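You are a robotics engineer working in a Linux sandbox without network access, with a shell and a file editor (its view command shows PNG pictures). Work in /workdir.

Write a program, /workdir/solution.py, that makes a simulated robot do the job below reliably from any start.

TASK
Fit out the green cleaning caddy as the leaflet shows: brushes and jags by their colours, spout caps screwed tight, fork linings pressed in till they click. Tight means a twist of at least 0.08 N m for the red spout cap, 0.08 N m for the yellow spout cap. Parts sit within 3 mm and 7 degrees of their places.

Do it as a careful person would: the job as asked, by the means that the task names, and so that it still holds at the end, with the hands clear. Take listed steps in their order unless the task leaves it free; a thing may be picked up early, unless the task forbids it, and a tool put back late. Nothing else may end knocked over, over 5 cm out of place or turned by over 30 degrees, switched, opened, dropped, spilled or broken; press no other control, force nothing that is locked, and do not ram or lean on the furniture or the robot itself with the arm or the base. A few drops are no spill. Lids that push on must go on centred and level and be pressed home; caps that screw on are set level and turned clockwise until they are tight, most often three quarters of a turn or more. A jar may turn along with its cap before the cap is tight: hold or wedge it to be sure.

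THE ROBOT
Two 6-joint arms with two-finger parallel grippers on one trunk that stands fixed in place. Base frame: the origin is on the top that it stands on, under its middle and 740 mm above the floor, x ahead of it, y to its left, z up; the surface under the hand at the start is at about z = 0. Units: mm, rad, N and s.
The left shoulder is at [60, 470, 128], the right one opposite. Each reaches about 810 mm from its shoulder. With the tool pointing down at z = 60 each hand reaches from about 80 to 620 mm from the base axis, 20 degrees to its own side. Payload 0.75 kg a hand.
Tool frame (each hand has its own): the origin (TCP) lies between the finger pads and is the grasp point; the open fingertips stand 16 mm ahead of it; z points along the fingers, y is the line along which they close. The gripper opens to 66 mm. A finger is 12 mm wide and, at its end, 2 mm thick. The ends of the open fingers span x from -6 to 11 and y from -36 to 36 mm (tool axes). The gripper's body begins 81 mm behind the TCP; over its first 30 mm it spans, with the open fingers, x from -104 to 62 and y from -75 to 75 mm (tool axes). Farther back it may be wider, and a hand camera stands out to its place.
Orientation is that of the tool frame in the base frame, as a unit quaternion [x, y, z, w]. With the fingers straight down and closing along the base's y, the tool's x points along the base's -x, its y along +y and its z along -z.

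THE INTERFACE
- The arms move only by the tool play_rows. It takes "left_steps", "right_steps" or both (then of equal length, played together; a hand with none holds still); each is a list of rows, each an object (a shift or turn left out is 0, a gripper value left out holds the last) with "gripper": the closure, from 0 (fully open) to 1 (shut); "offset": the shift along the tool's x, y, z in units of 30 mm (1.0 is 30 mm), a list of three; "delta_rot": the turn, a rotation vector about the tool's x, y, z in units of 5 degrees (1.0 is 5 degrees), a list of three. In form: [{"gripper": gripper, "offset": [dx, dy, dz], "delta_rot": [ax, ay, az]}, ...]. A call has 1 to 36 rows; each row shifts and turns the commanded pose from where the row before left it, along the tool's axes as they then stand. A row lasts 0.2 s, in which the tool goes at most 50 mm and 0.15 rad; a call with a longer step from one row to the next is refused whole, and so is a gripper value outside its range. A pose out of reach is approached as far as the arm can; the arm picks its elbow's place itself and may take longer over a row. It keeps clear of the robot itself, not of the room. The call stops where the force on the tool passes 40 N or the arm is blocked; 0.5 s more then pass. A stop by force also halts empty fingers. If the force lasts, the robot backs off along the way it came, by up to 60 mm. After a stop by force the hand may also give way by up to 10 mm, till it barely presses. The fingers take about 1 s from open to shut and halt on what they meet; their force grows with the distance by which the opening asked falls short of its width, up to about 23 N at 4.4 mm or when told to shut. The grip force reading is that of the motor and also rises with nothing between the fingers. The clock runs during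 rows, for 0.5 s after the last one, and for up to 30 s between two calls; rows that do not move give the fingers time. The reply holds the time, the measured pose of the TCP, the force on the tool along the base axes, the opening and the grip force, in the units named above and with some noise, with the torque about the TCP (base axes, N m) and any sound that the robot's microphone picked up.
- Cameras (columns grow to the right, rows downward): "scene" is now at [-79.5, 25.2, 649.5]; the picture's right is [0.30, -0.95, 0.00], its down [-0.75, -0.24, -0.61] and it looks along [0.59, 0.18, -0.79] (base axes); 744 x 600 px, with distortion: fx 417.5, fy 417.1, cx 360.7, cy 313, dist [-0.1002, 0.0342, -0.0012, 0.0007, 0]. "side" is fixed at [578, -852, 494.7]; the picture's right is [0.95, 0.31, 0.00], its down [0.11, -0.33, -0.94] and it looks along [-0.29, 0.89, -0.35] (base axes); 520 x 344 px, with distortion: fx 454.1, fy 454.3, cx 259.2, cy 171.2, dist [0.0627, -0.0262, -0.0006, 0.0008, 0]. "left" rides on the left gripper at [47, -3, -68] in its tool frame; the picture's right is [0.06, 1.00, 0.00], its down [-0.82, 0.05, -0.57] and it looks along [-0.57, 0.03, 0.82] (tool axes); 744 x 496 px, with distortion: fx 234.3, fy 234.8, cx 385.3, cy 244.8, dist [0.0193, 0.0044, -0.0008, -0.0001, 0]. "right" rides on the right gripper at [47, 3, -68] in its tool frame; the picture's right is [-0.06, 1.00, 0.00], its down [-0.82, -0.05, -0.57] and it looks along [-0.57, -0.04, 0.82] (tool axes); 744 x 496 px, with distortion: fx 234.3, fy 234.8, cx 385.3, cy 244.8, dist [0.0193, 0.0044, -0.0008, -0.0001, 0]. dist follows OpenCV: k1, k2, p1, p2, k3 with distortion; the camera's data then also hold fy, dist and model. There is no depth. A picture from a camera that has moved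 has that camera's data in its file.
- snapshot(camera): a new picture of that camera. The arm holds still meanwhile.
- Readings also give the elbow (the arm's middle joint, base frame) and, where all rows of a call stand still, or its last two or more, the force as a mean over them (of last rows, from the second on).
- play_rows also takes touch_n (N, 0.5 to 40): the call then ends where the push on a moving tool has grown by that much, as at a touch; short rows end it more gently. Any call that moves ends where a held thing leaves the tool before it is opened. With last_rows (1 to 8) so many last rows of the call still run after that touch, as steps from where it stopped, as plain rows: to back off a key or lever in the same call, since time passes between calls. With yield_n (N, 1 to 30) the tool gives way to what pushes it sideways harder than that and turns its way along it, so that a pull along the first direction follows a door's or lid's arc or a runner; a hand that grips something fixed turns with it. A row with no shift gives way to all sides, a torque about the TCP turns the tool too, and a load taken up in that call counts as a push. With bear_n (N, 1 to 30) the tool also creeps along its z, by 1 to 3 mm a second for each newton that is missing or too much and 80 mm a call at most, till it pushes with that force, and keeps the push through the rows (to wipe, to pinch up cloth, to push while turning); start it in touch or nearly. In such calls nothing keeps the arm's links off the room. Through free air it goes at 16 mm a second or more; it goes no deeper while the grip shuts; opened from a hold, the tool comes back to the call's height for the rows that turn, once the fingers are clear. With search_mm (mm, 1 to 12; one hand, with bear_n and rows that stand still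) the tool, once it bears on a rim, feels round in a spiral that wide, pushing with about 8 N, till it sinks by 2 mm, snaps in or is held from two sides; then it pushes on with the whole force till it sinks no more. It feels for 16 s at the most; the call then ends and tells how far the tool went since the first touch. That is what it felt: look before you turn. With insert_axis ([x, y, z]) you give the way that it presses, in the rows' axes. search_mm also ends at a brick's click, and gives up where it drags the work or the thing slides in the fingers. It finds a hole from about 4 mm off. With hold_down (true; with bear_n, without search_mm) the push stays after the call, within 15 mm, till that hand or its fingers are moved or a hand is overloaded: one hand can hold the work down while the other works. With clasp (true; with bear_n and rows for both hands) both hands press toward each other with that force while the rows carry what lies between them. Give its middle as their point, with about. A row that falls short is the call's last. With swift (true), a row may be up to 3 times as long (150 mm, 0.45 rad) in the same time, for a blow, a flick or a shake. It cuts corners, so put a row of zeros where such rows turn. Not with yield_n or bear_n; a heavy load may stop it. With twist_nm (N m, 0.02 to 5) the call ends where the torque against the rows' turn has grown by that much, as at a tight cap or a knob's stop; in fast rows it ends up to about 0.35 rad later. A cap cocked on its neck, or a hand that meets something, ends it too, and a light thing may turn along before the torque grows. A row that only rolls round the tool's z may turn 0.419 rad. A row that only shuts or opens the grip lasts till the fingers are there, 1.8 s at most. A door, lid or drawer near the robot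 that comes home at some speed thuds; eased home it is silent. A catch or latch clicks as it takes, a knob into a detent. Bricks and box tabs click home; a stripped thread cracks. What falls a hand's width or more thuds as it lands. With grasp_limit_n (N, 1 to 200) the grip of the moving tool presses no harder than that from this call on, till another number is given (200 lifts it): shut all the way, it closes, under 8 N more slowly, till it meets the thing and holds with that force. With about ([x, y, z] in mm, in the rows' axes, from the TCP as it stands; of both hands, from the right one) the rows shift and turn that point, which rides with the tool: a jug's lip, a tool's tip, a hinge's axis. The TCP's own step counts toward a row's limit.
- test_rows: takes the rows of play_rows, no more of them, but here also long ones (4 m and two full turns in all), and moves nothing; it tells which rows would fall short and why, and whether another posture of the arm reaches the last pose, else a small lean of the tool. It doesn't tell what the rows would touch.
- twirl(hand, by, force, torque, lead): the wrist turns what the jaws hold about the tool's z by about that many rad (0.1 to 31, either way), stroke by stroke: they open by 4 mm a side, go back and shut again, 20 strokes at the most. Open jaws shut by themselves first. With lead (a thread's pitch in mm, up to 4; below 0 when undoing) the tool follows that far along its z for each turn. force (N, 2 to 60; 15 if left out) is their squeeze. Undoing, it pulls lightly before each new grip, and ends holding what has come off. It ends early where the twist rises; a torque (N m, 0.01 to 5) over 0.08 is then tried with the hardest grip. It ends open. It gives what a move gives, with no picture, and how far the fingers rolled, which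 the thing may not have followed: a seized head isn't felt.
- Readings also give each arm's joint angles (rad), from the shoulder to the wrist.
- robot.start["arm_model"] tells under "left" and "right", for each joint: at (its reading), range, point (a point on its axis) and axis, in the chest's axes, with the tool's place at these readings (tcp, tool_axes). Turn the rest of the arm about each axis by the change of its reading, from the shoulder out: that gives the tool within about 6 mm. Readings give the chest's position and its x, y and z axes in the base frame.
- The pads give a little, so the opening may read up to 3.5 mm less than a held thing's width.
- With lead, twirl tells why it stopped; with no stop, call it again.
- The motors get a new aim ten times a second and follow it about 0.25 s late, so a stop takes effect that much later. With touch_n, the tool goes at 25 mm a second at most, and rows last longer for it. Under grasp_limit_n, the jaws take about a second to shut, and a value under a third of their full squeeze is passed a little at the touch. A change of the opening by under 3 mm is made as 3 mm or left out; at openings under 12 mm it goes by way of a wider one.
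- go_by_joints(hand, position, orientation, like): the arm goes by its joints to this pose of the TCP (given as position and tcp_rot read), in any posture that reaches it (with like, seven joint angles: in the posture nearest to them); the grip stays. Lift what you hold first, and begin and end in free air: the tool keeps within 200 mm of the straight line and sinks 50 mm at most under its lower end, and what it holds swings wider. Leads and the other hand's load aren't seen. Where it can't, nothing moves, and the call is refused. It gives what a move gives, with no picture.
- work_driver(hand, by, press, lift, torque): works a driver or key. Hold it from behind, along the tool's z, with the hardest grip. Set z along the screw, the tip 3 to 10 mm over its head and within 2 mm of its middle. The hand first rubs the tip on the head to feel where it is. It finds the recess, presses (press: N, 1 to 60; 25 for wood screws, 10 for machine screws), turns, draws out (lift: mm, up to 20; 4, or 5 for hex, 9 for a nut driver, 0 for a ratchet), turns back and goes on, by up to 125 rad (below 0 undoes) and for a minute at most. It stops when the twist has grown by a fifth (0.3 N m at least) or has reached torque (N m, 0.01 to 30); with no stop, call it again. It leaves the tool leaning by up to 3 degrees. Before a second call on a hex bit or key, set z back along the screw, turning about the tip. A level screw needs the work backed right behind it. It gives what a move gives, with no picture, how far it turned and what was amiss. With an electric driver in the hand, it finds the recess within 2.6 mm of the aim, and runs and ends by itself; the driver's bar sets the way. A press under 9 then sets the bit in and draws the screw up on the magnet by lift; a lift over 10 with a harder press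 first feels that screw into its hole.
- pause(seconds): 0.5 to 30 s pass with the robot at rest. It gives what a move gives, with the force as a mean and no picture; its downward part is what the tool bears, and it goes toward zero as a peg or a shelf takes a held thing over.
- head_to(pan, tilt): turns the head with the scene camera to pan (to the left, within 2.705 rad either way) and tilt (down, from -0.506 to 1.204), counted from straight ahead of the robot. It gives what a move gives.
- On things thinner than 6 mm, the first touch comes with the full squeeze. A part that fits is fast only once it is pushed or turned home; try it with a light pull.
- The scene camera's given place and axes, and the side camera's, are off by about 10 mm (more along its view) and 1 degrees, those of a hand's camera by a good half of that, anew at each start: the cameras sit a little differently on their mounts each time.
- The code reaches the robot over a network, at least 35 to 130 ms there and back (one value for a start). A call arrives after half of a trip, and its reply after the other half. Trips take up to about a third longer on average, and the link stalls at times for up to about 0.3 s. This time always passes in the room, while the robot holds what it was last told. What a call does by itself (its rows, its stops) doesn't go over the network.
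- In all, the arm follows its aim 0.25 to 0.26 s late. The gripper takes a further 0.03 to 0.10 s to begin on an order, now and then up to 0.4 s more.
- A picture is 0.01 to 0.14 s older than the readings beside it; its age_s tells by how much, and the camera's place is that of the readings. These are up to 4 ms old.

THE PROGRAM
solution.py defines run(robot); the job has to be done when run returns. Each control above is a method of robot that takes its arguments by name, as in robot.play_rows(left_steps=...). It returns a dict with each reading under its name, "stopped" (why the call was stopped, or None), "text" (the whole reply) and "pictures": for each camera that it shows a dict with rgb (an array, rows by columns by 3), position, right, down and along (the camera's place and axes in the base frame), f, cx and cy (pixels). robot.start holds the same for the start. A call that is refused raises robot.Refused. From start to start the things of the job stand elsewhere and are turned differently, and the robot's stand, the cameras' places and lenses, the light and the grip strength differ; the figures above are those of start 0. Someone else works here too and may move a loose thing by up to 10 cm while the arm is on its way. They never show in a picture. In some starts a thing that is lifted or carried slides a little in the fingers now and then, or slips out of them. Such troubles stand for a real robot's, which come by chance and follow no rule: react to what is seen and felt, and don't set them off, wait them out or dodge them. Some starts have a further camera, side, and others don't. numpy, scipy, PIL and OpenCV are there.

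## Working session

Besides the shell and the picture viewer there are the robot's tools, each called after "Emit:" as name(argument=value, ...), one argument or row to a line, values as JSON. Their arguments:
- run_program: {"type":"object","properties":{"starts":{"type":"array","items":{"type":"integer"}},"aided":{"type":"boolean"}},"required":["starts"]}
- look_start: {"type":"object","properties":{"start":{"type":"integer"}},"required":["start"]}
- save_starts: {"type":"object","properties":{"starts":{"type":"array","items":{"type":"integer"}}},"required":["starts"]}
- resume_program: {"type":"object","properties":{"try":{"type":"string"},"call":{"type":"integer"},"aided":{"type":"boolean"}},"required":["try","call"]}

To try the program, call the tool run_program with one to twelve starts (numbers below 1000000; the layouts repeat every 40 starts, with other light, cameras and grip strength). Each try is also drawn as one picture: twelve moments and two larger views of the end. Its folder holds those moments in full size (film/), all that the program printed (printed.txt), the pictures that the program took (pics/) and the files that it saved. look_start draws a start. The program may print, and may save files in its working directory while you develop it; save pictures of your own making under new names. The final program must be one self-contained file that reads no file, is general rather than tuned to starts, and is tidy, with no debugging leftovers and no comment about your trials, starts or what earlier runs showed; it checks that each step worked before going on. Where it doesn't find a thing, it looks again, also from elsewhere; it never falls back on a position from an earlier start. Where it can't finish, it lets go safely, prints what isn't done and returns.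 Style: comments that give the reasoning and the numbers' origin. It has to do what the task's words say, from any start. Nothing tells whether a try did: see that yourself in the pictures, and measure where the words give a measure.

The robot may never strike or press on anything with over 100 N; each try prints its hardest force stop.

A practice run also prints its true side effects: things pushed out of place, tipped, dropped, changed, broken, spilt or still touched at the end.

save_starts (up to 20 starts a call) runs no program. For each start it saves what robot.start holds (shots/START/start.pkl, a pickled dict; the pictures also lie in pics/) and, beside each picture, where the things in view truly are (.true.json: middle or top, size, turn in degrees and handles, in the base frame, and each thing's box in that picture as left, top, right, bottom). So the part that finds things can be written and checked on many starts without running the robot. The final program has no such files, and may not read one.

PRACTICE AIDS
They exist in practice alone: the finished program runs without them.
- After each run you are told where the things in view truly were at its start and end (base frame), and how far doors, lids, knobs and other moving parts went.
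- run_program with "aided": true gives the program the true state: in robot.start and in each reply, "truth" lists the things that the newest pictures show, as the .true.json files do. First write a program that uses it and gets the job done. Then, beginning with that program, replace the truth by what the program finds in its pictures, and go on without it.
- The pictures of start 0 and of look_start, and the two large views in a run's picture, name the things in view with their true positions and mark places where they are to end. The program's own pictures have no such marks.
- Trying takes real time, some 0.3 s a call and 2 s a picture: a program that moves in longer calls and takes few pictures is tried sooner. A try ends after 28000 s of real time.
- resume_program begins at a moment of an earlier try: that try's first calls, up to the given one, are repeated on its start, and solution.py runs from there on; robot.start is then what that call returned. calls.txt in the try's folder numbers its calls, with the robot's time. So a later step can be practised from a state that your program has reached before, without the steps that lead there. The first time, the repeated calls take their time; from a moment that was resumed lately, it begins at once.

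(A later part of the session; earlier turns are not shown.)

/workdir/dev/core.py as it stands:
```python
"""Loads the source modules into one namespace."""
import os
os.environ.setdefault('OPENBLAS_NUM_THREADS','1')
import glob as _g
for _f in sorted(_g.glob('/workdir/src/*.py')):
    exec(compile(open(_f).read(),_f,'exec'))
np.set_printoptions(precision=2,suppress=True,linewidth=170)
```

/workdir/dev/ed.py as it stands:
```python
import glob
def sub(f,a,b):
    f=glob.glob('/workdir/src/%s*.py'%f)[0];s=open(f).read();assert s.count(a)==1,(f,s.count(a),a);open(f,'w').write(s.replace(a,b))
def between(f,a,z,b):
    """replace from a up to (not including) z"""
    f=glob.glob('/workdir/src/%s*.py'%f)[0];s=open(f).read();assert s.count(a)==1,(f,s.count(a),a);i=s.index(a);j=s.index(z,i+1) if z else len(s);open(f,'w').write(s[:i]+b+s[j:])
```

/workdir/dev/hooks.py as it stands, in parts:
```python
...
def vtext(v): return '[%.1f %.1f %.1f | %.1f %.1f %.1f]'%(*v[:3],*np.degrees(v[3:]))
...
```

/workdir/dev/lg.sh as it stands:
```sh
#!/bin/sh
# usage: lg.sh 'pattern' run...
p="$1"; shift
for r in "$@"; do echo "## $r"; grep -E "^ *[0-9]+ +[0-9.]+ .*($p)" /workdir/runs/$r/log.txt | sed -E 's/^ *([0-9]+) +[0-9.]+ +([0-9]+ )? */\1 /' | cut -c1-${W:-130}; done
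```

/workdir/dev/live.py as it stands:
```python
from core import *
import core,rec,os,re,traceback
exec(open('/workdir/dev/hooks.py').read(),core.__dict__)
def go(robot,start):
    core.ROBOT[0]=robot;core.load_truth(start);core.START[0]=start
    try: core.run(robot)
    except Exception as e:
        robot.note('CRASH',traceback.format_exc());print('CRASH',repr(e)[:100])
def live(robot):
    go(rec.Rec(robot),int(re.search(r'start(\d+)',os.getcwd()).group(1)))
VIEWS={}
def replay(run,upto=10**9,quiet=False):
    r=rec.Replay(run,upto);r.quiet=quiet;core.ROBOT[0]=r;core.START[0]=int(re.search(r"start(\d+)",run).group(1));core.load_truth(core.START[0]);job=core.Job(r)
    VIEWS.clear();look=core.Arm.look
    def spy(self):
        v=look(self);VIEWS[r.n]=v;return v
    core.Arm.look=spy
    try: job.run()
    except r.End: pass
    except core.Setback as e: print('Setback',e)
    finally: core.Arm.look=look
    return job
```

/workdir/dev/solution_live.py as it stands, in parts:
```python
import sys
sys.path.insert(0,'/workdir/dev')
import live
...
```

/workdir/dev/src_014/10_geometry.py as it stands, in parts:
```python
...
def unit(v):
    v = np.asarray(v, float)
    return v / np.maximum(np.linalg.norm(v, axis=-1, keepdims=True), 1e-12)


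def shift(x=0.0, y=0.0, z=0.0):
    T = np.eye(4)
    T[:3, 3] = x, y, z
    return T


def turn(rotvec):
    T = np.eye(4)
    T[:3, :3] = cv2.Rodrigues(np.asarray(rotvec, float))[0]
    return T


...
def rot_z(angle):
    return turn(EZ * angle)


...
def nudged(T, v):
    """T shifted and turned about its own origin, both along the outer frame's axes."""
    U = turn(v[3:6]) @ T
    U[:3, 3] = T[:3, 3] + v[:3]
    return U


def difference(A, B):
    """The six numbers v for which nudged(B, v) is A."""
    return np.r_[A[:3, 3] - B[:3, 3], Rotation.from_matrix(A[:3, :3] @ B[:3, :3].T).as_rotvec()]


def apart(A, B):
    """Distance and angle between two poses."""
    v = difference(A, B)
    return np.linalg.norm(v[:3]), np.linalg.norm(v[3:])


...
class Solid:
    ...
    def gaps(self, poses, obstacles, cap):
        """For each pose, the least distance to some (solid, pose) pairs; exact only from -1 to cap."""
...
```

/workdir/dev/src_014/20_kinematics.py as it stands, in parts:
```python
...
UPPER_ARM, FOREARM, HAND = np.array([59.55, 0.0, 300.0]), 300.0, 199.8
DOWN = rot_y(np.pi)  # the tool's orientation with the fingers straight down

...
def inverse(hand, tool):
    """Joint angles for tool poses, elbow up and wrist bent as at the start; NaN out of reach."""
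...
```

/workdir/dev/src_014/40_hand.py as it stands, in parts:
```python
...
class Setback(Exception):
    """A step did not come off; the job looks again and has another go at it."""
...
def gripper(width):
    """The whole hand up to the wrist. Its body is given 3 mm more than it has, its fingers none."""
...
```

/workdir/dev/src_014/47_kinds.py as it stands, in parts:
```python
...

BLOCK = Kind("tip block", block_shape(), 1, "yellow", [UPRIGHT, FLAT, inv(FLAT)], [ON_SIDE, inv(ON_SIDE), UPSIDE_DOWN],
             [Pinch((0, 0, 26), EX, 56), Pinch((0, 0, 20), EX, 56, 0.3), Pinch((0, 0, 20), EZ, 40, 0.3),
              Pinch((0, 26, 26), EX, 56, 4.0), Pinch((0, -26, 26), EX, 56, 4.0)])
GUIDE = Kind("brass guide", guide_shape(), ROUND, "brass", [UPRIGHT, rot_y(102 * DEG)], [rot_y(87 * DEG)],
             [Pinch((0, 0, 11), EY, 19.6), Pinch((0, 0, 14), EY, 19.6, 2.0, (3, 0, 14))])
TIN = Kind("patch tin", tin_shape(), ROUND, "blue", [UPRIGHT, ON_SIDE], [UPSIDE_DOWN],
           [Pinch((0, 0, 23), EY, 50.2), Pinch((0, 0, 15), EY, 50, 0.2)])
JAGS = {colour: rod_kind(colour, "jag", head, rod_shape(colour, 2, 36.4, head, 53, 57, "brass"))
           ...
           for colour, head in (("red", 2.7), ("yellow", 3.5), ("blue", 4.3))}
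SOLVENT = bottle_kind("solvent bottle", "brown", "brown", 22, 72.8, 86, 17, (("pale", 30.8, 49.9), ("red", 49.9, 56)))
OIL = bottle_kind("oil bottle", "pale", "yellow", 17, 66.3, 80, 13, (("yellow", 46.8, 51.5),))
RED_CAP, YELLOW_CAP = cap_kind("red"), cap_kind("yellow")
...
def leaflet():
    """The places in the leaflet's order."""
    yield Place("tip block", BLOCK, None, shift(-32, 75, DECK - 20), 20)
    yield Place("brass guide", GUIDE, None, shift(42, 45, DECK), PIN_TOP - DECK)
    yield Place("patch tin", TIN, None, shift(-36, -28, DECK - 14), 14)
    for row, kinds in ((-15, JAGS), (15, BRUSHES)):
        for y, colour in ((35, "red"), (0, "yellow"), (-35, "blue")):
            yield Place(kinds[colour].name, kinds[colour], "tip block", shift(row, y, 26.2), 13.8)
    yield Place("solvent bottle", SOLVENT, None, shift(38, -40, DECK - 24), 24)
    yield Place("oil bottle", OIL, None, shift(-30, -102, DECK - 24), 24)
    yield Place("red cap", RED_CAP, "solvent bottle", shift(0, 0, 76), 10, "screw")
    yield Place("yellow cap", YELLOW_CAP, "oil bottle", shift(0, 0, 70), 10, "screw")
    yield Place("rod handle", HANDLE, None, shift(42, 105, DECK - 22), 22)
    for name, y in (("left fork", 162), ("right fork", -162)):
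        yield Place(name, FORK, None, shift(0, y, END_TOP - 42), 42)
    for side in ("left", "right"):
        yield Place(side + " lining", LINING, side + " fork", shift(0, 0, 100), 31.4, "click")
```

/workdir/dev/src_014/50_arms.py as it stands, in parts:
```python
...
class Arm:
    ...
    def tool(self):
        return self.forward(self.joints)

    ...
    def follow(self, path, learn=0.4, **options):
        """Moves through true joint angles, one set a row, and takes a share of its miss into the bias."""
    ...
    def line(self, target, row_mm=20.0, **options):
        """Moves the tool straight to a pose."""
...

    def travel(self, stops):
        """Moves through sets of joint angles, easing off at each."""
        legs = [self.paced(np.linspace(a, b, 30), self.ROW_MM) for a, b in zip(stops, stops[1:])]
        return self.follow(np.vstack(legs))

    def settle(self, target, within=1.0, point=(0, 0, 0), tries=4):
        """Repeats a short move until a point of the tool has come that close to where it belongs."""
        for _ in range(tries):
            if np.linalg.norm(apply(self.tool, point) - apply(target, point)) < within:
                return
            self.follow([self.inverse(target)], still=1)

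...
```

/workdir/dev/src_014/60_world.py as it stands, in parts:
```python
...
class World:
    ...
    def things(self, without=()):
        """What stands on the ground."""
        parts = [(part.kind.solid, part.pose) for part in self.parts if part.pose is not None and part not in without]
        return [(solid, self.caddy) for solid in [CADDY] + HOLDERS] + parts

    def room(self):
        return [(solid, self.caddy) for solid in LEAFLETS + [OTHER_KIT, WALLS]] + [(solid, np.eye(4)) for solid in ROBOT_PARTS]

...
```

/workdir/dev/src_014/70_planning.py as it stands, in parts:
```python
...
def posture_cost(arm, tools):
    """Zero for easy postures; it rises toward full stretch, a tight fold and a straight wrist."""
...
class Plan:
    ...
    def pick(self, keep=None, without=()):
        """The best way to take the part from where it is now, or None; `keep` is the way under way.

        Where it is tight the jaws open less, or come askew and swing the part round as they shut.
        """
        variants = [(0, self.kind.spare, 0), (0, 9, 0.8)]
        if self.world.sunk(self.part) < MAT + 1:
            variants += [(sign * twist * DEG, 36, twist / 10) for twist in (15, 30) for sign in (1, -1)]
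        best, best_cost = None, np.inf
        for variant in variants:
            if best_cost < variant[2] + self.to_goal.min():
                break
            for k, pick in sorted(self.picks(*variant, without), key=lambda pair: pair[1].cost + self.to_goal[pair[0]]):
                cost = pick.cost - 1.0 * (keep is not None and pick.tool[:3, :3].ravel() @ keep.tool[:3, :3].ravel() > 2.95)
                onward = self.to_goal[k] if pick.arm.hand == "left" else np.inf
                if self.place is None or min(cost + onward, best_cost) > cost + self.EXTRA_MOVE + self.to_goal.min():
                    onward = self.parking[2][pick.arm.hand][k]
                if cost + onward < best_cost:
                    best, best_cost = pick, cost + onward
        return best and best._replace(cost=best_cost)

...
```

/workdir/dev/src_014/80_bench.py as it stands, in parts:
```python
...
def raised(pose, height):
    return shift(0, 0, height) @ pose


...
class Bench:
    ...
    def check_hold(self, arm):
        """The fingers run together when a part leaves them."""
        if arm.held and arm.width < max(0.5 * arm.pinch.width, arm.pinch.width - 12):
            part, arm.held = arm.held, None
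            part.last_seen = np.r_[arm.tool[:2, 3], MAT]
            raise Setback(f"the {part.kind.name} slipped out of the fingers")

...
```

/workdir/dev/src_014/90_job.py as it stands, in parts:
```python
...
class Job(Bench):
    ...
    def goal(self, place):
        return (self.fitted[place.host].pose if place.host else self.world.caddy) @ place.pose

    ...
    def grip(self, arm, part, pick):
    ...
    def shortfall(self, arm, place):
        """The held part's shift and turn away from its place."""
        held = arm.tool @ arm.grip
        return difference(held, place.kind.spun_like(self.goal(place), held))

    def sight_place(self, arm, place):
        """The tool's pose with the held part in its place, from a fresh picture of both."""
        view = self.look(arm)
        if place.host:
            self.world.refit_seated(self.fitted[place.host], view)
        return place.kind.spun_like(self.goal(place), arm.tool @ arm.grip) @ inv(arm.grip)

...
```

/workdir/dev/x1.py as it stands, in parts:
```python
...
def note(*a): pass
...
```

```bash
cd /workdir; W=140 dev/lg.sh '=====|pick|SETBACK|shut|CRASH|carry|dipped|landed|search|seated|inspect|click' 014_start44 014_start72 | awk '/patch tin|## 014_start72/{p=1} p' | sed -n 1,130p
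```

```text
166 ===== patch tin
166 pick right 6.3 (205.9,-154.6,43.0 t14.1 a-118 y60.8) (0, 0, 23) 66.0 False
171 pick right 5.3 (207.2,-153.4,42.0 t13.7 a-116 y62.2) (0, 0, 23) 66.0 False
180 shut 48.5 of 50.2 [1.1 0.2 0.6 | -1.1 -1.6 -0.1]
182 carry False (150.0,-60.0,0.0 t0.0 a0 y-0.0) (155.7,-60.0,32.6 t13.4 a-179 y-0.0)
194 pick right 6.4 (154.7,-57.2,29.8 t17.3 a-149 y31.2) (0, 0, 23) 66.0 False
198 pick left 2.3 (153.4,-57.5,29.7 t20.5 a-150 y30.9) (0, 0, 23) 66.0 False
204 pick left 3.3 (154.3,-58.9,29.8 t18.9 a-160 y16.6) (0, 0, 23) 66.0 False
207 pick left 3.8 (154.5,-58.9,30.2 t19.1 a-158 y16.8) (0, 0, 23) 66.0 True
216 shut 48.5 of 50.2 [-1.9 -0.1 0.7 | 0.1 3.6 -0.1]
218 carry True (268.7,165.0,28.0 t0.0 a0 y0.2) (274.3,165.0,60.2 t18.6 a-179 y0.2)
229 dipped 0 [-0.7 1.0 12.7 | 1.0 0.9 0.0] [-2.4  1.9 -0.9]
229 landed [-0.7 1.0 12.7 | 1.0 0.9 0.0] [-2.4  1.9 -0.9]
231 seated [-0.0 0.7 12.9 | 0.8 -1.2 -0.0] [ 0.   1.5 -0.9]
244 dipped 1 [0.0 -0.5 12.9 | 0.4 0.1 -0.0] [-0.5  1.4  3.6]
244 landed [0.0 -0.5 12.9 | 0.4 0.1 -0.0] [-0.5  1.4  3.6]
245 search [-3.4 0.4 7.5 | 0.6 0.1 0.0] stopped in row 6 (left hand): it sank and bears again, or is held from two sides; the commanded pose
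247 seated [0.3 -1.1 8.9 | -2.6 -12.0 -0.0] [-1.6  0.  -1.4]
255 dipped 2 [0.7 0.1 13.9 | 0.4 0.4 0.0] [-2.   3.  -0.4]
255 landed [0.7 0.1 13.9 | 0.4 0.4 0.0] [-2.   3.  -0.4]
256 search [-1.2 -0.1 7.5 | 0.1 0.7 0.0] stopped in row 6 (left hand): it sank and bears again, or is held from two sides; the commanded pos
258 seated [2.5 0.9 9.1 | 0.9 -14.6 0.0] [-1.7  2.6 -1. ]
272 dipped 3 [-1.9 1.3 14.0 | 0.8 0.8 0.0] [-2.5  2.  -0.5]
272 landed [-1.9 1.3 14.0 | 0.8 0.8 0.0] [-2.5  2.  -0.5]
273 search [-4.1 0.6 6.3 | 0.7 1.1 -0.0] stopped in row 6 (left hand): it sank and bears again, or is held from two sides; the commanded pos
275 seated [1.2 0.7 7.3 | 0.1 -17.5 0.0] [-1.2  1.4  0.1]
283 dipped 4 [1.3 -1.4 23.4 | 0.2 0.0 -0.0] [-4.3  3.   0.1]
283 landed [1.3 -1.4 23.4 | 0.2 0.0 -0.0] [-4.3  3.   0.1]
284 search [1.0 0.6 12.0 | 0.1 -4.3 0.0] stopped in row 6 (left hand): it sank and bears again, or is held from two sides; the commanded pos
286 seated [1.0 0.4 12.3 | -0.1 -4.9 -0.0] [0.7 0.2 1.7]
297 dipped 5 [1.7 -0.1 21.2 | -1.5 -0.8 -0.0] [-0.9  0.4  1.4]
297 landed [1.7 -0.1 21.2 | -1.5 -0.8 -0.0] [-0.9  0.4  1.4]
298 search [0.7 0.0 12.1 | -1.1 -4.0 0.0] stopped in row 6 (left hand): it sank and bears again, or is held from two sides; the commanded po
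300 seated [1.0 -0.3 12.4 | -1.0 -5.1 -0.0] [ 3.8 -3.8  2. ]
314 dipped 6 [0.6 -0.4 23.9 | 0.4 -0.8 0.0] [-1.8  1.3  2.3]
314 landed [0.6 -0.4 23.9 | 0.4 -0.8 0.0] [-1.8  1.3  2.3]
315 search [-0.1 -2.3 13.5 | -1.4 -4.3 0.0] stopped in row 6 (left hand): it sank and bears again, or is held from two sides; the commanded 
317 seated [-0.2 -2.0 13.6 | -1.0 -4.8 -0.0] [-1.5  1.5  1.8]
329 dipped 7 [3.1 -2.5 24.8 | 2.2 -0.8 0.0] [-2.3  0.8  1.4]
329 landed [3.1 -2.5 24.8 | 2.2 -0.8 0.0] [-2.3  0.8  1.4]
330 search [1.5 -7.3 13.1 | -1.3 -6.8 -0.0] stopped in row 6 (left hand): it sank and bears again, or is held from two sides; the commanded 
332 seated [0.3 -7.1 13.5 | -1.8 -3.0 -0.0] [ 1.9 -1.2  2.4]
344 dipped 8 [0.9 4.5 17.6 | -0.9 0.6 0.0] [-3.5  2.5  0.6]
344 landed [0.9 4.5 17.6 | -0.9 0.6 0.0] [-3.5  2.5  0.6]
345 search [0.2 1.8 11.4 | -1.3 -1.6 0.0] stopped in row 6 (left hand): it sank and bears again, or is held from two sides; the commanded po
347 seated [1.1 1.7 11.5 | -1.0 -6.8 -0.0] [-2.2  0.5  2.2]
361 dipped 9 [-1.2 -4.6 28.3 | 0.3 -0.8 -0.0] [ 0.6 -0.2  2.4]
361 landed [-1.2 -4.6 28.3 | 0.3 -0.8 -0.0] [ 0.6 -0.2  2.4]
362 search [-0.6 -6.6 14.6 | -0.8 -6.3 0.0] stopped in row 6 (left hand): it sank and bears again, or is held from two sides; the commanded 
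364 seated [2.7 -4.0 13.9 | -0.5 -6.2 -0.0] [-1.1  0.1  1.6]
365 SETBACK the patch tin does not go in
376 pick right 9.5 (177.5,4.0,30.4 t34.8 a139 y-13.0) (0, 0, 23) 66.0 True
381 pick right 9.1 (178.7,8.6,30.4 t36.5 a140 y-14.1) (0, 0, 23) 66.0 True
390 shut 51.5 of 50.2 [0.2 6.1 -0.0 | 15.5 -2.2 -0.0]
392 carry False (150.0,0.0,0.0 t0.0 a0 y105.0) (152.1,-7.9,29.5 t62.2 a105 y105.0)
407 pick left 2.8 (150.9,2.1,34.0 t15.2 a-145 y-145.9) (0, 0, 23) 66.0 False
407 SETBACK there is no clear way
410 pick left 2.8 (150.9,2.1,34.0 t15.2 a-145 y-145.9) (0, 0, 23) 66.0 False
416 pick left 3.2 (156.0,-0.1,32.0 t14.6 a-178 y0.1) (0, 0, 23) 66.0 False
419 pick left 2.2 (156.6,3.3,31.2 t15.0 a-175 y-1.7) (0, 0, 23) 66.0 False
426 shut 48.8 of 50.2 [-1.7 -1.9 -0.8 | -3.6 1.6 0.6]
428 carry False (150.0,0.0,0.0 t0.0 a0 y-0.0) (154.6,0.0,30.9 t16.6 a179 y-0.0)
439 pick left 2.8 (149.4,-1.1,32.0 t16.7 a-148 y-150.8) (0, 0, 23) 66.0 False
443 pick left 6.3 (152.9,-1.0,30.7 t14.5 a-169 y15.1) (0, 0, 23) 66.0 True
446 pick left 2.3 (154.4,2.7,31.7 t15.6 a-170 y7.6) (0, 0, 23) 66.0 False
455 shut 48.5 of 50.2 [0.3 0.6 0.4 | 0.6 -1.0 0.0]
457 carry True (268.7,165.0,28.0 t0.0 a0 y0.2) (274.0,165.0,60.4 t14.0 a-179 y0.2)
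465 dipped 0 [-0.6 -0.7 11.9 | 0.5 0.5 0.0] [-1.1  0.3  4.3]
467 landed [0.4 -1.3 -0.7 | 0.1 0.2 0.0] [ 1.4 -1.9  2.4]
469 seated [0.3 0.8 -0.6 | -0.2 1.4 -0.0] [-1.  -0.4 -1.2]
474 inspect 0.98 [0.1 0.2 -1.4 | -0.6 -1.3 0.7] (273.8,162.4,41.6 t1.4 a154 y-0.7) err -1.2,1.4,-1.4 t0
474 ===== red jag
474 ===== yellow jag
474 ===== blue jag
474 ===== red brush
474 ===== yellow brush
474 ===== blue brush
## 014_start72
74 ===== rod handle
74 pick left 3.4 (409.5,-197.3,91.5 t59.8 a-77 y-77.4) (0, 0, 69) 46.0 False
78 pick left 2.5 (410.1,-197.3,92.7 t60.0 a-78 y-78.7) (0, 0, 69) 46.0 False
86 shut 22.6 of 24.0 [1.1 0.9 1.0 | -0.1 -0.3 0.1]
88 carry True (353.0,296.2,20.0 t0.0 a0 y30.0) (347.4,292.9,97.6 t60.3 a29 y30.0)
101 dipped 0 [0.3 -0.7 20.5 | 0.2 1.3 0.0] [-1.3  4.1  0.5]
103 landed [0.8 -0.7 1.6 | 0.1 0.0 -0.0] [0.3 1.4 0.1]
104 search [1.6 -0.5 1.6 | 0.5 -0.4 -0.0] None
106 seated [-0.0 -0.6 1.1 | 0.3 0.4 -0.0] [ 0.7  1.7 -0.9]
111 inspect 0.84 [1.0 -0.3 0.9 | -0.9 0.8 11.1] (353.7,295.6,75.9 t1.1 a53 y40.5) err 1.7,1.6,0.9 t0
111 ===== left fork
111 pick left 1.1 (448.6,425.8,115.6 t0.3 a87 y-0.3) (0, 0, 90) 38.0 False
115 pick left 0.1 (449.0,426.3,115.3 t0.4 a32 y-0.1) (0, 0, 90) 38.0 False
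122 shut 15.4 of 16.0 [0.7 0.4 -1.1 | -0.1 -0.4 -0.1]
124 carry True (311.0,353.2,20.1 t0.0 a0 y-0.0) (314.0,353.2,119.0 t0.4 a0 y-0.0)
132 dipped 0 [-0.6 -0.8 41.9 | 0.2 1.1 0.1] [-1.6  0.8  0.5]
132 landed [-0.6 -0.8 41.9 | 0.2 1.1 0.1] [-1.6  0.8  0.5]
134 seated [-0.9 -0.6 41.8 | 0.3 1.2 0.1] [ 0.   0.5 -1.6]
146 dipped 1 [-1.6 1.0 41.7 | 0.6 1.1 -0.1] [-2.   0.7 -1.5]
146 landed [-1.6 1.0 41.7 | 0.6 1.1 -0.1] [-2.   0.7 -1.5]
148 seated [-1.1 0.7 42.0 | 0.5 1.1 -0.0] [-0.4  0.6 -2.1]
155 dipped 2 [0.6 0.5 43.1 | 0.5 1.0 0.3] [-1.5  0.3  0. ]
155 landed [0.6 0.5 43.1 | 0.5 1.0 0.3] [-1.5  0.3  0. ]
157 seated [0.9 0.7 43.3 | 0.6 0.9 0.3] [ 0.5 -0.1 -1.5]
165 dipped 3 [-0.4 0.5 42.0 | 0.4 1.0 -0.1] [-0.7 -0.9 -0.4]
165 landed [-0.4 0.5 42.0 | 0.4 1.0 -0.1] [-0.7 -0.9 -0.4]
167 seated [-0.6 0.6 42.0 | 0.4 1.0 -0.2] [-0.5 -0.4 -1.9]
179 dipped 4 [2.4 -0.9 42.5 | 0.5 0.5 0.1] [-1.1 -0.4  2.4]
179 landed [2.4 -0.9 42.5 | 0.5 0.5 0.1] [-1.1 -0.4  2.4]
181 seated [2.7 -1.0 42.9 | 0.5 0.4 0.2] [-0.5  0.3 -2.3]
193 dipped 5 [0.7 1.7 43.0 | 0.6 1.0 -0.3] [-1.   0.8  3. ]
193 landed [0.7 1.7 43.0 | 0.6 1.0 -0.3] [-1.   0.8  3. ]
195 seated [0.9 1.5 43.1 | 0.7 0.9 -0.3] [-0.2 -0.1 -1.5]
202 dipped 6 [-2.2 -0.2 38.1 | 0.9 1.8 0.2] [-1.4  0.3 -1.9]
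204 landed [-0.3 -0.3 1.1 | 0.1 0.1 0.1] [ 1.7 -1.   2. ]
206 seated [-1.4 0.6 1.3 | 0.4 0.6 0.1] [-0.4  0.7 -1.7]
211 inspect 0.77 [-1.3 0.2 0.4 | -0.1 1.0 0.1] (309.9,352.3,90.5 t1.0 a4 y0.1) err -1.1,0.3,0.5 t0
211 ===== right fork
211 pick left 0.9 (445.6,495.0,100.8 t14.8 a0 y-0.7) (0, 0, 76) 38.0 False
215 pick left -0.1 (445.5,496.2,102.8 t14.5 a1 y-0.2) (0, 0, 76) 38.0 False
223 shut 15.4 of 16.0 [0.5 -0.7 0.2 | -0.1 0.1 0.4]
225 carry True (310.8,29.2,20.1 t0.0 a0 y-0.0) (311.9,29.2,106.7 t14.9 a0 y-0.0)
238 dipped 0 [0.9 0.5 42.3 | 0.3 0.1 0.3] [-0.8  2.5 -1.4]
238 landed [0.9 0.5 42.3 | 0.3 0.1 0.3] [-0.8  2.5 -1.4]
240 seated [1.2 -0.3 45.5 | 0.2 0.2 0.5] [ 0.1  0.8 -0.8]
250 dipped 1 [-1.0 1.4 38.6 | 1.5 0.6 0.5] [-1.5  3.1 -2.9]
252 landed [0.8 -0.5 6.6 | -0.1 -0.3 0.2] [-1.9  2.6  3. ]
253 search [0.8 -0.8 2.0 | -0.4 -0.3 0.1] None
255 seated [0.2 0.3 0.9 | 0.3 0.3 0.0] [ 0.   1.3 -0.4]
260 inspect 0.88 [-2.0 0.2 0.2 | 0.3 0.6 -0.3] (308.8,27.8,90.3 t0.7 a-24 y-0.3) err -1.2,-0.2,0.3 t0
260 ===== left lining
260 pick left 4.8 (372.0,575.6,52.4 t15.8 a88 y-90.1) (0, 0, 32) 66.0 False
```

```bash
cd /workdir/dev; cat > /tmp/e.py <<'E'
import sys; sys.path.insert(0,'/workdir/dev')
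from ed import *
sub('47','''[Pinch((0, 0, 26), EX, 56), Pinch((0, 0, 20), EX, 56, 0.3), Pinch((0, 0, 20), EZ, 40, 0.3),
              Pinch((0, 26, 26), EX, 56, 4.0), Pinch((0, -26, 26), EX, 56, 4.0)])''','''[Pinch((0, 0, 32), EX, 56), Pinch((0, 0, 20), EX, 56, 0.3), Pinch((0, 0, 20), EZ, 40, 0.3),
              Pinch((0, 26, 32), EX, 56, 4.0), Pinch((0, -26, 32), EX, 56, 4.0)])''')
sub('47','Pinch((0, 0, 23), EY, 50.2)','Pinch((0, 0, 24), EY, 50.2)')
between('70','''        variants = [(0, self.kind.spare, 0), (0, 9, 0.8)]''','''        best, best_cost = None''','''        variants = [(0, self.kind.spare, 0), (0, 9, 0.8)]
''')
sub('50','''    def travel(self, stops):
        """Moves through sets''','''    def trace(self, tools, row_mm):
        """Moves through poses at an even pace, whatever stands in the way: the soft joints give."""
        rows = []
        for a, b in zip([self.tool] + tools, tools):
            distance, angle = apart(a, b)
            count = int(max(distance / row_mm, angle / (3 * DEG))) + 1
            rows += [nudged(a, difference(b, a) * (k + 1) / count) for k in range(count)]
        path = self.inverse(np.array(rows))
        if np.isnan(path).any():
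            raise Setback("a pose is out of reach")
        return self.follow(path, learn=0)

    def travel(self, stops):
        """Moves through sets''')
E
python3 /tmp/e.py
cat > x2.py <<'E'
"""insertion trials with injected errors"""
from core import *
import core,json,random
FEET={'tip block':(56,105),'patch tin':(50.2,),'brass guide':(-5.4,),'solvent bottle':(44,44),'oil bottle':(34,34),'rod handle':(7.8,),'fork':(70,16),'red cap':(-19.4,),'yellow cap':(-19.4,)}
def foot(kind): return FEET.get(kind.name,(4.6,))
def entry(place,goal,u,method):
    """part poses; u is a horizontal unit vector in the part's frame"""
    w=np.abs(foot(place.kind));sign=np.sign(foot(place.kind)[0]);rim=goal@shift(0,0,place.depth)
    if len(w)==2:
        s=np.sign(u[:2]);th=np.minimum(4/w,10*DEG);low=np.r_[s*w/2,0];tilt=np.array([-s[1]*th[1],s[0]*th[0],0]);way=np.r_[s,0];d=3.5;drop=(w*th).min()
    else:
        th=min(5/w[0],15*DEG);low=u*w[0]/2;tilt=np.cross(EZ,u)*th;way=u*sign;d=min(3.5,w[0]/2);drop=w[0]*th/2
    def pose(share,along,down): return rim@shift(*(way*along+low-down*EZ))@turn(tilt*share)@shift(*-low)
    if method=='tilt':
        return [pose(1,-d,-5)],[pose(1,-d,drop+3),pose(1,5,drop+5),pose(0.6,4,drop+7),pose(0,2,drop+8),pose(0,0,12)]
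    if method=='tilt2':
        return [pose(1,-d,-5)],[pose(1,-d,drop+1),pose(1,2,drop+2),pose(1,4,drop+5),pose(0.4,3,drop+7),pose(0,0,12)]
    if method=='straight':
        return [pose(0,0,-5)],[pose(0,0,9)]
    if method=='drag':
        return [pose(0,0,-5)],[pose(0,0,4)]+[rim@shift(*(rot_z(a)[:3,:3]@u*(1.5+a*0.28)-4*EZ)) for a in np.arange(1,19)*np.pi/4]+[pose(0,0,6),pose(0,0,10)]
PLAN={}
def insert(self,arm,place,pose):
    n,methods=PLAN.get(place.name,(0,['tilt']));rnd=random.Random(core.START[0])
    self.go(arm,raised(pose,place.depth+self.HOVER)@inv(arm.grip))
    for k in range(n+8):
        method=methods[k%len(methods)] if k<n else 'tilt'
        a=rnd.uniform(0,6.28);e=(1.5 if k<n else 0)*np.array([np.cos(a),np.sin(a),0])
        g0=arm.grip;target=self.sight_place(arm,place);goal=shift(*e)@target@arm.grip
        body=gripper(round(arm.width));things=self.world.things()+self.world.room();opts=[]
        for j in range(4):
            if len(foot(place.kind))==2: u=rot_z(np.pi/4+j*np.pi/2)[:3,0]
            else: u=rot_z(j*np.pi/2)[:3,:3]@unit(inv(arm.grip)[:3,1]*(1,1,0))
            pre,path=entry(place,goal,u,method);tools=np.array(pre+path)@inv(arm.grip)
            if np.isfinite(posture_cost(arm,tools)).all() and body.gaps(tools[:1],things,5).min()>2 and body.gaps(raised(tools[1],3)[None],things,5).min()>0: opts.append((j,list(tools)))
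        if not opts: core.note('TRIAL no option');continue
        j,tools=rnd.choice(opts)
        arm.line(tools[0],6);arm.settle(tools[0],0.8,arm.grip[:3,3],2)
        pre=difference(arm.tool@arm.grip,tools[0]@arm.grip)
        arm.trace(tools[1:],2.0);o1=self.shortfall(arm,place);f1=arm.force;self.check_hold(arm)
        ok=o1[2]<place.depth-4.5
        if ok:
            arm.trace([raised(target,-4)],4);o2=self.shortfall(arm,place)
        else: o2=o1
        self.sight_place(arm,place);o3=self.shortfall(arm,place)
        core.note('TRIAL',place.name.replace(' ','_'),method,j,'OK' if o3[2]<4 else 'PART' if ok else 'no','e %.1f %.1f pre %.1f %.1f %.1f'%(*e[:2],*pre[:3]),'in %.1f'%(place.depth-o1[2]),core.vtext(o2),core.vtext(o3),'F',np.round(f1),np.round(arm.force))
        if k>=n and o3[2]<4: return
        arm.line(raised(arm.tool,place.depth+self.HOVER-o3[2]),6,learn=0);self.check_hold(arm)
    raise Setback('no')
Job.insert=insert
M=['tilt','tilt2','drag']
for name in ('tip block','patch tin','brass guide','solvent bottle','oil bottle','rod handle','left fork','right fork','red jag','yellow brush','blue brush'): PLAN[name]=(12,M)
E
cat > only.json <<'E'
{"40":["tip block","red jag","yellow brush"],"49":["tip block","yellow jag","blue brush"],"44":["guide","tin"],"53":["guide","tin"],
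"45":["bottle"],"71":["handle","right fork"],"72":["left fork","right fork"]}
E
cat > ../solution.py <<'E'
import sys
sys.path.insert(0,'/workdir/dev')
def run(robot):
    import live,x2
    live.live(robot)
E
cat solution_live.py; python3 -c "import live,x2"
```

```text
import sys
sys.path.insert(0,'/workdir/dev')
import live
def run(robot): live.live(robot)
```

Emit:
run_program(
  starts=[40,49,44,53,45,71,72],
  aided=true,
)

```text
start 40: the program ran to its end; ended at 614 s after 507 calls; force stops 0; side effects: caddy brush yellow is still touched; picture: runs/015_start40/film.png
truly, at the start (base frame, mm): caddy fork middle [445.0, 425.0, 85.0], turned -90.0 degrees; caddy fork middle [445.0, 495.0, 85.0], turned -90.0 degrees; three colour tip block middle [227.0, 493.0, 32.0], turned -166.0 degrees; red bore brush middle [455.0, 162.0, 56.0], turned -90.0 degrees; yellow bore brush middle [455.0, 330.0, 56.0], turned -90.0 degrees; blue bore brush middle [455.0, 106.0, 56.0], turned -90.0 degrees; red patch jag middle [455.0, 50.0, 47.0], turned -90.0 degrees; yellow patch jag middle [455.0, 218.0, 47.0], turned -90.0 degrees; blue patch jag middle [455.0, 274.0, 47.0], turned -90.0 degrees; square solvent bottle middle [231.0, -71.0, 55.0], turned -107.0 degrees; square oil bottle middle [475.0, -184.0, 52.0], turned -140.0 degrees; patch tin middle [171.0, 110.0, 21.0], turned 17.0 degrees; wooden rod handle middle [410.0, -205.0, 71.0], turned -90.0 degrees; brass rod guide middle [533.0, -136.0, 15.0], turned -124.0 degrees; orange fork lining middle [455.0, 580.0, 34.0], turned -90.0 degrees; orange fork lining middle [370.0, 580.0, 34.0], turned -90.0 degrees
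truly, at the end (base frame, mm): caddy fork middle [445.0, 425.0, 85.0], turned -90.0 degrees; caddy fork middle [445.0, 495.0, 85.0], turned -90.0 degrees; three colour tip block middle [279.0, 264.0, 42.0], turned -90.0 degrees; red bore brush middle [455.0, 162.0, 56.0], turned -90.0 degrees; yellow bore brush middle [298.0, 263.0, 112.0], turned -109.0 degrees; blue bore brush middle [455.0, 106.0, 56.0], turned -90.0 degrees; red patch jag middle [319.0, 309.0, 46.0], turned 34.0 degrees; yellow patch jag middle [455.0, 218.0, 47.0], turned -90.0 degrees; blue patch jag middle [455.0, 274.0, 47.0], turned -90.0 degrees; square solvent bottle middle [231.0, -71.0, 55.0], turned -107.0 degrees; square oil bottle middle [475.0, -184.0, 52.0], turned -140.0 degrees; patch tin middle [171.0, 110.0, 21.0], turned 16.0 degrees; wooden rod handle middle [410.0, -205.0, 71.0], turned -90.0 degrees; brass rod guide middle [533.0, -136.0, 15.0], turned -124.0 degrees; orange fork lining middle [455.0, 580.0, 34.0], turned -90.0 degrees; orange fork lining middle [370.0, 580.0, 34.0], turned -90.0 degrees
CRASH Setback('there is nowhere to put the yellow brush')

start 49: the program ran to its end; ended at 395 s after 318 calls; force stops 2, the hardest at 42 N; side effects: caddy brush blue is still touched; picture: runs/015_start49/film.png
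truly, at the start (base frame, mm): caddy fork middle [445.0, 425.0, 85.0], turned -90.0 degrees; caddy fork middle [445.0, 495.0, 85.0], turned -90.0 degrees; three colour tip block middle [314.0, 512.0, 32.0], turned -17.0 degrees; red bore brush middle [455.0, 162.0, 56.0], turned -90.0 degrees; yellow bore brush middle [455.0, 330.0, 56.0], turned -90.0 degrees; blue bore brush middle [455.0, 106.0, 56.0], turned -90.0 degrees; red patch jag middle [455.0, 50.0, 47.0], turned -90.0 degrees; yellow patch jag middle [455.0, 218.0, 47.0], turned -90.0 degrees; blue patch jag middle [455.0, 274.0, 47.0], turned -90.0 degrees; square solvent bottle middle [443.0, -14.0, 55.0], turned 71.0 degrees; square oil bottle middle [403.0, -150.0, 52.0], turned 162.0 degrees; patch tin middle [172.0, 67.0, 21.0], turned 54.0 degrees; wooden rod handle middle [410.0, -205.0, 71.0], turned -90.0 degrees; brass rod guide middle [232.0, -42.0, 27.0], turned 38.0 degrees; orange fork lining middle [455.0, 580.0, 34.0], turned -90.0 degrees; orange fork lining middle [370.0, 580.0, 34.0], turned -90.0 degrees
truly, at the end (base frame, mm): caddy fork middle [445.0, 425.0, 85.0], turned -90.0 degrees; caddy fork middle [445.0, 495.0, 85.0], turned -90.0 degrees; three colour tip block middle [280.0, 263.0, 42.0], turned -90.0 degrees; red bore brush middle [455.0, 162.0, 56.0], turned -90.0 degrees; yellow bore brush middle [455.0, 330.0, 56.0], turned -90.0 degrees; blue bore brush middle [455.0, 106.0, 76.0], turned -89.0 degrees; red patch jag middle [455.0, 50.0, 47.0], turned -90.0 degrees; yellow patch jag middle [265.0, 263.0, 77.0], turned 34.0 degrees; blue patch jag middle [455.0, 274.0, 47.0], turned -90.0 degrees; square solvent bottle middle [443.0, -14.0, 55.0], turned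 71.0 degrees; square oil bottle middle [403.0, -150.0, 52.0], turned 162.0 degrees; patch tin middle [172.0, 67.0, 21.0], turned 54.0 degrees; wooden rod handle middle [410.0, -205.0, 71.0], turned -90.0 degrees; brass rod guide middle [232.0, -42.0, 27.0], turned 38.0 degrees; orange fork lining middle [455.0, 580.0, 34.0], turned -90.0 degrees; orange fork lining middle [370.0, 580.0, 34.0], turned -90.0 degrees
CRASH Setback('there is nowhere to put the blue brush')

start 44: the program ran to its end; ended at 565 s after 470 calls; force stops 6, the hardest at 45 N; side effects: none; picture: runs/015_start44/film.png
truly, at the start (base frame, mm): caddy fork middle [445.0, 425.0, 85.0], turned -90.0 degrees; caddy fork middle [445.0, 495.0, 85.0], turned -90.0 degrees; three colour tip block middle [327.0, 444.0, 32.0], turned -113.0 degrees; red bore brush middle [455.0, 162.0, 56.0], turned -90.0 degrees; yellow bore brush middle [455.0, 330.0, 56.0], turned -90.0 degrees; blue bore brush middle [455.0, 106.0, 56.0], turned -90.0 degrees; red patch jag middle [455.0, 50.0, 47.0], turned -90.0 degrees; yellow patch jag middle [455.0, 218.0, 47.0], turned -90.0 degrees; blue patch jag middle [455.0, 274.0, 47.0], turned -90.0 degrees; square solvent bottle middle [468.0, -175.0, 55.0], turned -76.0 degrees; square oil bottle middle [527.0, -52.0, 40.0], turned -173.0 degrees; patch tin middle [208.0, -161.0, 27.0], turned 114.0 degrees; wooden rod handle middle [410.0, -205.0, 71.0], turned -90.0 degrees; brass rod guide middle [393.0, -55.0, 27.0], turned 171.0 degrees; orange fork lining middle [475.0, 573.0, 25.0], turned 100.0 degrees; orange fork lining middle [364.0, 559.0, 25.0], turned 86.0 degrees
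truly, at the end (base frame, mm): caddy fork middle [445.0, 425.0, 85.0], turned -90.0 degrees; caddy fork middle [445.0, 495.0, 85.0], turned -90.0 degrees; three colour tip block middle [327.0, 444.0, 32.0], turned -113.0 degrees; red bore brush middle [455.0, 162.0, 56.0], turned -90.0 degrees; yellow bore brush middle [455.0, 330.0, 56.0], turned -90.0 degrees; blue bore brush middle [455.0, 106.0, 56.0], turned -90.0 degrees; red patch jag middle [455.0, 50.0, 47.0], turned -90.0 degrees; yellow patch jag middle [455.0, 218.0, 47.0], turned -90.0 degrees; blue patch jag middle [455.0, 274.0, 47.0], turned -90.0 degrees; square solvent bottle middle [468.0, -175.0, 55.0], turned -76.0 degrees; square oil bottle middle [527.0, -52.0, 40.0], turned -173.0 degrees; patch tin middle [277.0, 158.0, 43.0], turned -18.0 degrees; wooden rod handle middle [410.0, -205.0, 71.0], turned -90.0 degrees; brass rod guide middle [132.0, 62.0, 9.0], turned -136.0 degrees; orange fork lining middle [475.0, 573.0, 25.0], turned 99.0 degrees; orange fork lining middle [364.0, 559.0, 25.0], turned 85.0 degrees
Not done: ['brass guide']

start 53: the program ran to its end; ended at 502 s after 428 calls; force stops 0; side effects: none; picture: runs/015_start53/film.png
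truly, at the start (base frame, mm): caddy fork middle [445.0, 375.0, 85.0], turned -90.0 degrees; caddy fork middle [445.0, 445.0, 85.0], turned -90.0 degrees; three colour tip block middle [334.0, 430.0, 32.0], turned -110.0 degrees; red bore brush middle [455.0, 112.0, 56.0], turned -90.0 degrees; yellow bore brush middle [455.0, 280.0, 56.0], turned -90.0 degrees; blue bore brush middle [455.0, 56.0, 56.0], turned -90.0 degrees; red patch jag middle [455.0, 0.0, 47.0], turned -90.0 degrees; yellow patch jag middle [455.0, 168.0, 47.0], turned -90.0 degrees; blue patch jag middle [455.0, 224.0, 47.0], turned -90.0 degrees; square solvent bottle middle [583.0, -215.0, 22.0], turned 151.0 degrees; square oil bottle middle [201.0, -127.0, 52.0], turned 146.0 degrees; patch tin middle [168.0, 175.0, 15.0], turned -145.0 degrees; wooden rod handle middle [410.0, -255.0, 71.0], turned -90.0 degrees; brass rod guide middle [466.0, -262.0, 27.0], turned -99.0 degrees; orange fork lining middle [489.0, 542.0, 25.0], turned -29.0 degrees; orange fork lining middle [429.0, 515.0, 25.0], turned -18.0 degrees
truly, at the end (base frame, mm): caddy fork middle [445.0, 375.0, 85.0], turned -90.0 degrees; caddy fork middle [445.0, 445.0, 85.0], turned -90.0 degrees; three colour tip block middle [334.0, 430.0, 32.0], turned -110.0 degrees; red bore brush middle [455.0, 112.0, 56.0], turned -90.0 degrees; yellow bore brush middle [455.0, 280.0, 56.0], turned -90.0 degrees; blue bore brush middle [455.0, 56.0, 56.0], turned -90.0 degrees; red patch jag middle [455.0, 0.0, 47.0], turned -90.0 degrees; yellow patch jag middle [455.0, 168.0, 47.0], turned -90.0 degrees; blue patch jag middle [455.0, 224.0, 47.0], turned -90.0 degrees; square solvent bottle middle [583.0, -215.0, 22.0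], turned 151.0 degrees; square oil bottle middle [201.0, -127.0, 52.0], turned 146.0 degrees; patch tin middle [275.0, 110.0, 43.0], turned -123.0 degrees; wooden rod handle middle [410.0, -255.0, 71.0], turned -90.0 degrees; brass rod guide middle [354.0, 185.0, 57.0], turned -162.0 degrees; orange fork lining middle [489.0, 542.0, 25.0], turned -29.0 degrees; orange fork lining middle [429.0, 515.0, 25.0], turned -18.0 degrees
Not done: []

start 45: the program ran to its end; ended at 605 s after 517 calls; force stops 0; side effects: none; picture: runs/015_start45/film.png
truly, at the start (base frame, mm): caddy fork middle [445.0, 425.0, 85.0], turned -90.0 degrees; caddy fork middle [445.0, 495.0, 85.0], turned -90.0 degrees; three colour tip block middle [168.0, 181.0, 28.0], turned -114.0 degrees; red bore brush middle [455.0, 162.0, 56.0], turned -90.0 degrees; yellow bore brush middle [455.0, 330.0, 56.0], turned -90.0 degrees; blue bore brush middle [455.0, 106.0, 56.0], turned -90.0 degrees; red patch jag middle [455.0, 50.0, 47.0], turned -90.0 degrees; yellow patch jag middle [455.0, 218.0, 47.0], turned -90.0 degrees; blue patch jag middle [455.0, 274.0, 47.0], turned -90.0 degrees; square solvent bottle middle [442.0, -20.0, 55.0], turned -54.0 degrees; square oil bottle middle [261.0, -75.0, 52.0], turned 44.0 degrees; patch tin middle [167.0, 2.0, 15.0], turned -84.0 degrees; wooden rod handle middle [410.0, -205.0, 71.0], turned -90.0 degrees; brass rod guide middle [369.0, -185.0, 27.0], turned -149.0 degrees; orange fork lining middle [475.0, 592.0, 25.0], turned -48.0 degrees; orange fork lining middle [328.0, 599.0, 25.0], turned 111.0 degrees
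truly, at the end (base frame, mm): caddy fork middle [445.0, 425.0, 85.0], turned -90.0 degrees; caddy fork middle [445.0, 495.0, 85.0], turned -90.0 degrees; three colour tip block middle [168.0, 181.0, 27.0], turned -114.0 degrees; red bore brush middle [455.0, 162.0, 56.0], turned -90.0 degrees; yellow bore brush middle [455.0, 330.0, 56.0], turned -90.0 degrees; blue bore brush middle [455.0, 106.0, 56.0], turned -90.0 degrees; red patch jag middle [455.0, 50.0, 47.0], turned -90.0 degrees; yellow patch jag middle [455.0, 218.0, 47.0], turned -90.0 degrees; blue patch jag middle [455.0, 274.0, 47.0], turned -90.0 degrees; square solvent bottle middle [312.0, 461.0, 34.0], turned 87.0 degrees; square oil bottle middle [279.0, 88.0, 58.0], turned 180.0 degrees; patch tin middle [167.0, 2.0, 15.0], turned -84.0 degrees; wooden rod handle middle [410.0, -205.0, 71.0], turned -90.0 degrees; brass rod guide middle [369.0, -185.0, 27.0], turned -149.0 degrees; orange fork lining middle [475.0, 592.0, 25.0], turned -49.0 degrees; orange fork lining middle [328.0, 599.0, 25.0], turned 111.0 degrees
Not done: ['solvent bottle']

start 71: the program ran to its end; ended at 514 s after 401 calls; force stops 0; side effects: none; picture: runs/015_start71/film.png
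truly, at the start (base frame, mm): caddy fork middle [445.0, 425.0, 85.0], turned -90.0 degrees; caddy fork middle [445.0, 495.0, 85.0], turned -90.0 degrees; three colour tip block middle [297.0, 476.0, 32.0], turned -84.0 degrees; red bore brush middle [455.0, 162.0, 56.0], turned -90.0 degrees; yellow bore brush middle [455.0, 330.0, 56.0], turned -90.0 degrees; blue bore brush middle [455.0, 106.0, 56.0], turned -90.0 degrees; red patch jag middle [455.0, 50.0, 47.0], turned -90.0 degrees; yellow patch jag middle [455.0, 218.0, 47.0], turned -90.0 degrees; blue patch jag middle [455.0, 274.0, 47.0], turned -90.0 degrees; square solvent bottle middle [307.0, -50.0, 55.0], turned -73.0 degrees; square oil bottle middle [237.0, -130.0, 52.0], turned 61.0 degrees; patch tin middle [167.0, -6.0, 15.0], turned 156.0 degrees; wooden rod handle middle [410.0, -205.0, 71.0], turned -90.0 degrees; brass rod guide middle [453.0, -82.0, 27.0], turned -85.0 degrees; orange fork lining middle [475.0, 541.0, 25.0], turned -119.0 degrees; orange fork lining middle [370.0, 580.0, 34.0], turned -90.0 degrees
truly, at the end (base frame, mm): caddy fork middle [311.0, 27.0, 90.0], turned -90.0 degrees; caddy fork middle [445.0, 495.0, 85.0], turned -90.0 degrees; three colour tip block middle [297.0, 476.0, 32.0], turned -84.0 degrees; red bore brush middle [455.0, 162.0, 56.0], turned -90.0 degrees; yellow bore brush middle [455.0, 330.0, 56.0], turned -90.0 degrees; blue bore brush middle [455.0, 106.0, 56.0], turned -90.0 degrees; red patch jag middle [455.0, 50.0, 47.0], turned -90.0 degrees; yellow patch jag middle [455.0, 218.0, 47.0], turned -90.0 degrees; blue patch jag middle [455.0, 274.0, 47.0], turned -90.0 degrees; square solvent bottle middle [307.0, -50.0, 55.0], turned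 -73.0 degrees; square oil bottle middle [237.0, -130.0, 52.0], turned 61.0 degrees; patch tin middle [167.0, -6.0, 15.0], turned 156.0 degrees; wooden rod handle middle [353.0, 295.0, 75.0], turned -1.0 degrees; brass rod guide middle [453.0, -82.0, 27.0], turned -85.0 degrees; orange fork lining middle [475.0, 541.0, 25.0], turned -121.0 degrees; orange fork lining middle [370.0, 580.0, 34.0], turned -90.0 degrees
Not done: []

start 72: the program ran to its end; ended at 423 s after 327 calls; force stops 1, the hardest at 42 N; side effects: caddy fork0 is still touched; picture: runs/015_start72/film.png
truly, at the start (base frame, mm): caddy fork middle [445.0, 425.0, 85.0], turned -90.0 degrees; caddy fork middle [445.0, 495.0, 85.0], turned -90.0 degrees; three colour tip block middle [335.0, 494.0, 32.0], turned 65.0 degrees; red bore brush middle [455.0, 162.0, 56.0], turned -90.0 degrees; yellow bore brush middle [455.0, 330.0, 56.0], turned -90.0 degrees; blue bore brush middle [455.0, 106.0, 56.0], turned -90.0 degrees; red patch jag middle [455.0, 50.0, 47.0], turned -90.0 degrees; yellow patch jag middle [455.0, 218.0, 47.0], turned -90.0 degrees; blue patch jag middle [455.0, 274.0, 47.0], turned -90.0 degrees; square solvent bottle middle [232.0, -161.0, 55.0], turned -138.0 degrees; square oil bottle middle [467.0, -203.0, 52.0], turned 93.0 degrees; patch tin middle [543.0, -157.0, 15.0], turned 165.0 degrees; wooden rod handle middle [410.0, -205.0, 71.0], turned -90.0 degrees; brass rod guide middle [518.0, -50.0, 15.0], turned 92.0 degrees; orange fork lining middle [455.0, 580.0, 34.0], turned -90.0 degrees; orange fork lining middle [370.0, 580.0, 34.0], turned -90.0 degrees
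truly, at the end (base frame, mm): caddy fork middle [309.0, 348.0, 170.0], turned -89.0 degrees; caddy fork middle [445.0, 495.0, 85.0], turned -90.0 degrees; three colour tip block middle [335.0, 494.0, 32.0], turned 65.0 degrees; red bore brush middle [455.0, 162.0, 56.0], turned -90.0 degrees; yellow bore brush middle [455.0, 330.0, 56.0], turned -90.0 degrees; blue bore brush middle [455.0, 106.0, 56.0], turned -90.0 degrees; red patch jag middle [455.0, 50.0, 47.0], turned -90.0 degrees; yellow patch jag middle [455.0, 218.0, 47.0], turned -90.0 degrees; blue patch jag middle [455.0, 274.0, 47.0], turned -90.0 degrees; square solvent bottle middle [232.0, -161.0, 55.0], turned -138.0 degrees; square oil bottle middle [467.0, -203.0, 52.0], turned 93.0 degrees; patch tin middle [543.0, -157.0, 15.0], turned 165.0 degrees; wooden rod handle middle [410.0, -205.0, 71.0], turned -90.0 degrees; brass rod guide middle [518.0, -50.0, 15.0], turned 92.0 degrees; orange fork lining middle [455.0, 580.0, 34.0], turned -90.0 degrees; orange fork lining middle [370.0, 580.0, 34.0], turned -90.0 degrees
CRASH Setback('there is nowhere to put the fork')
```

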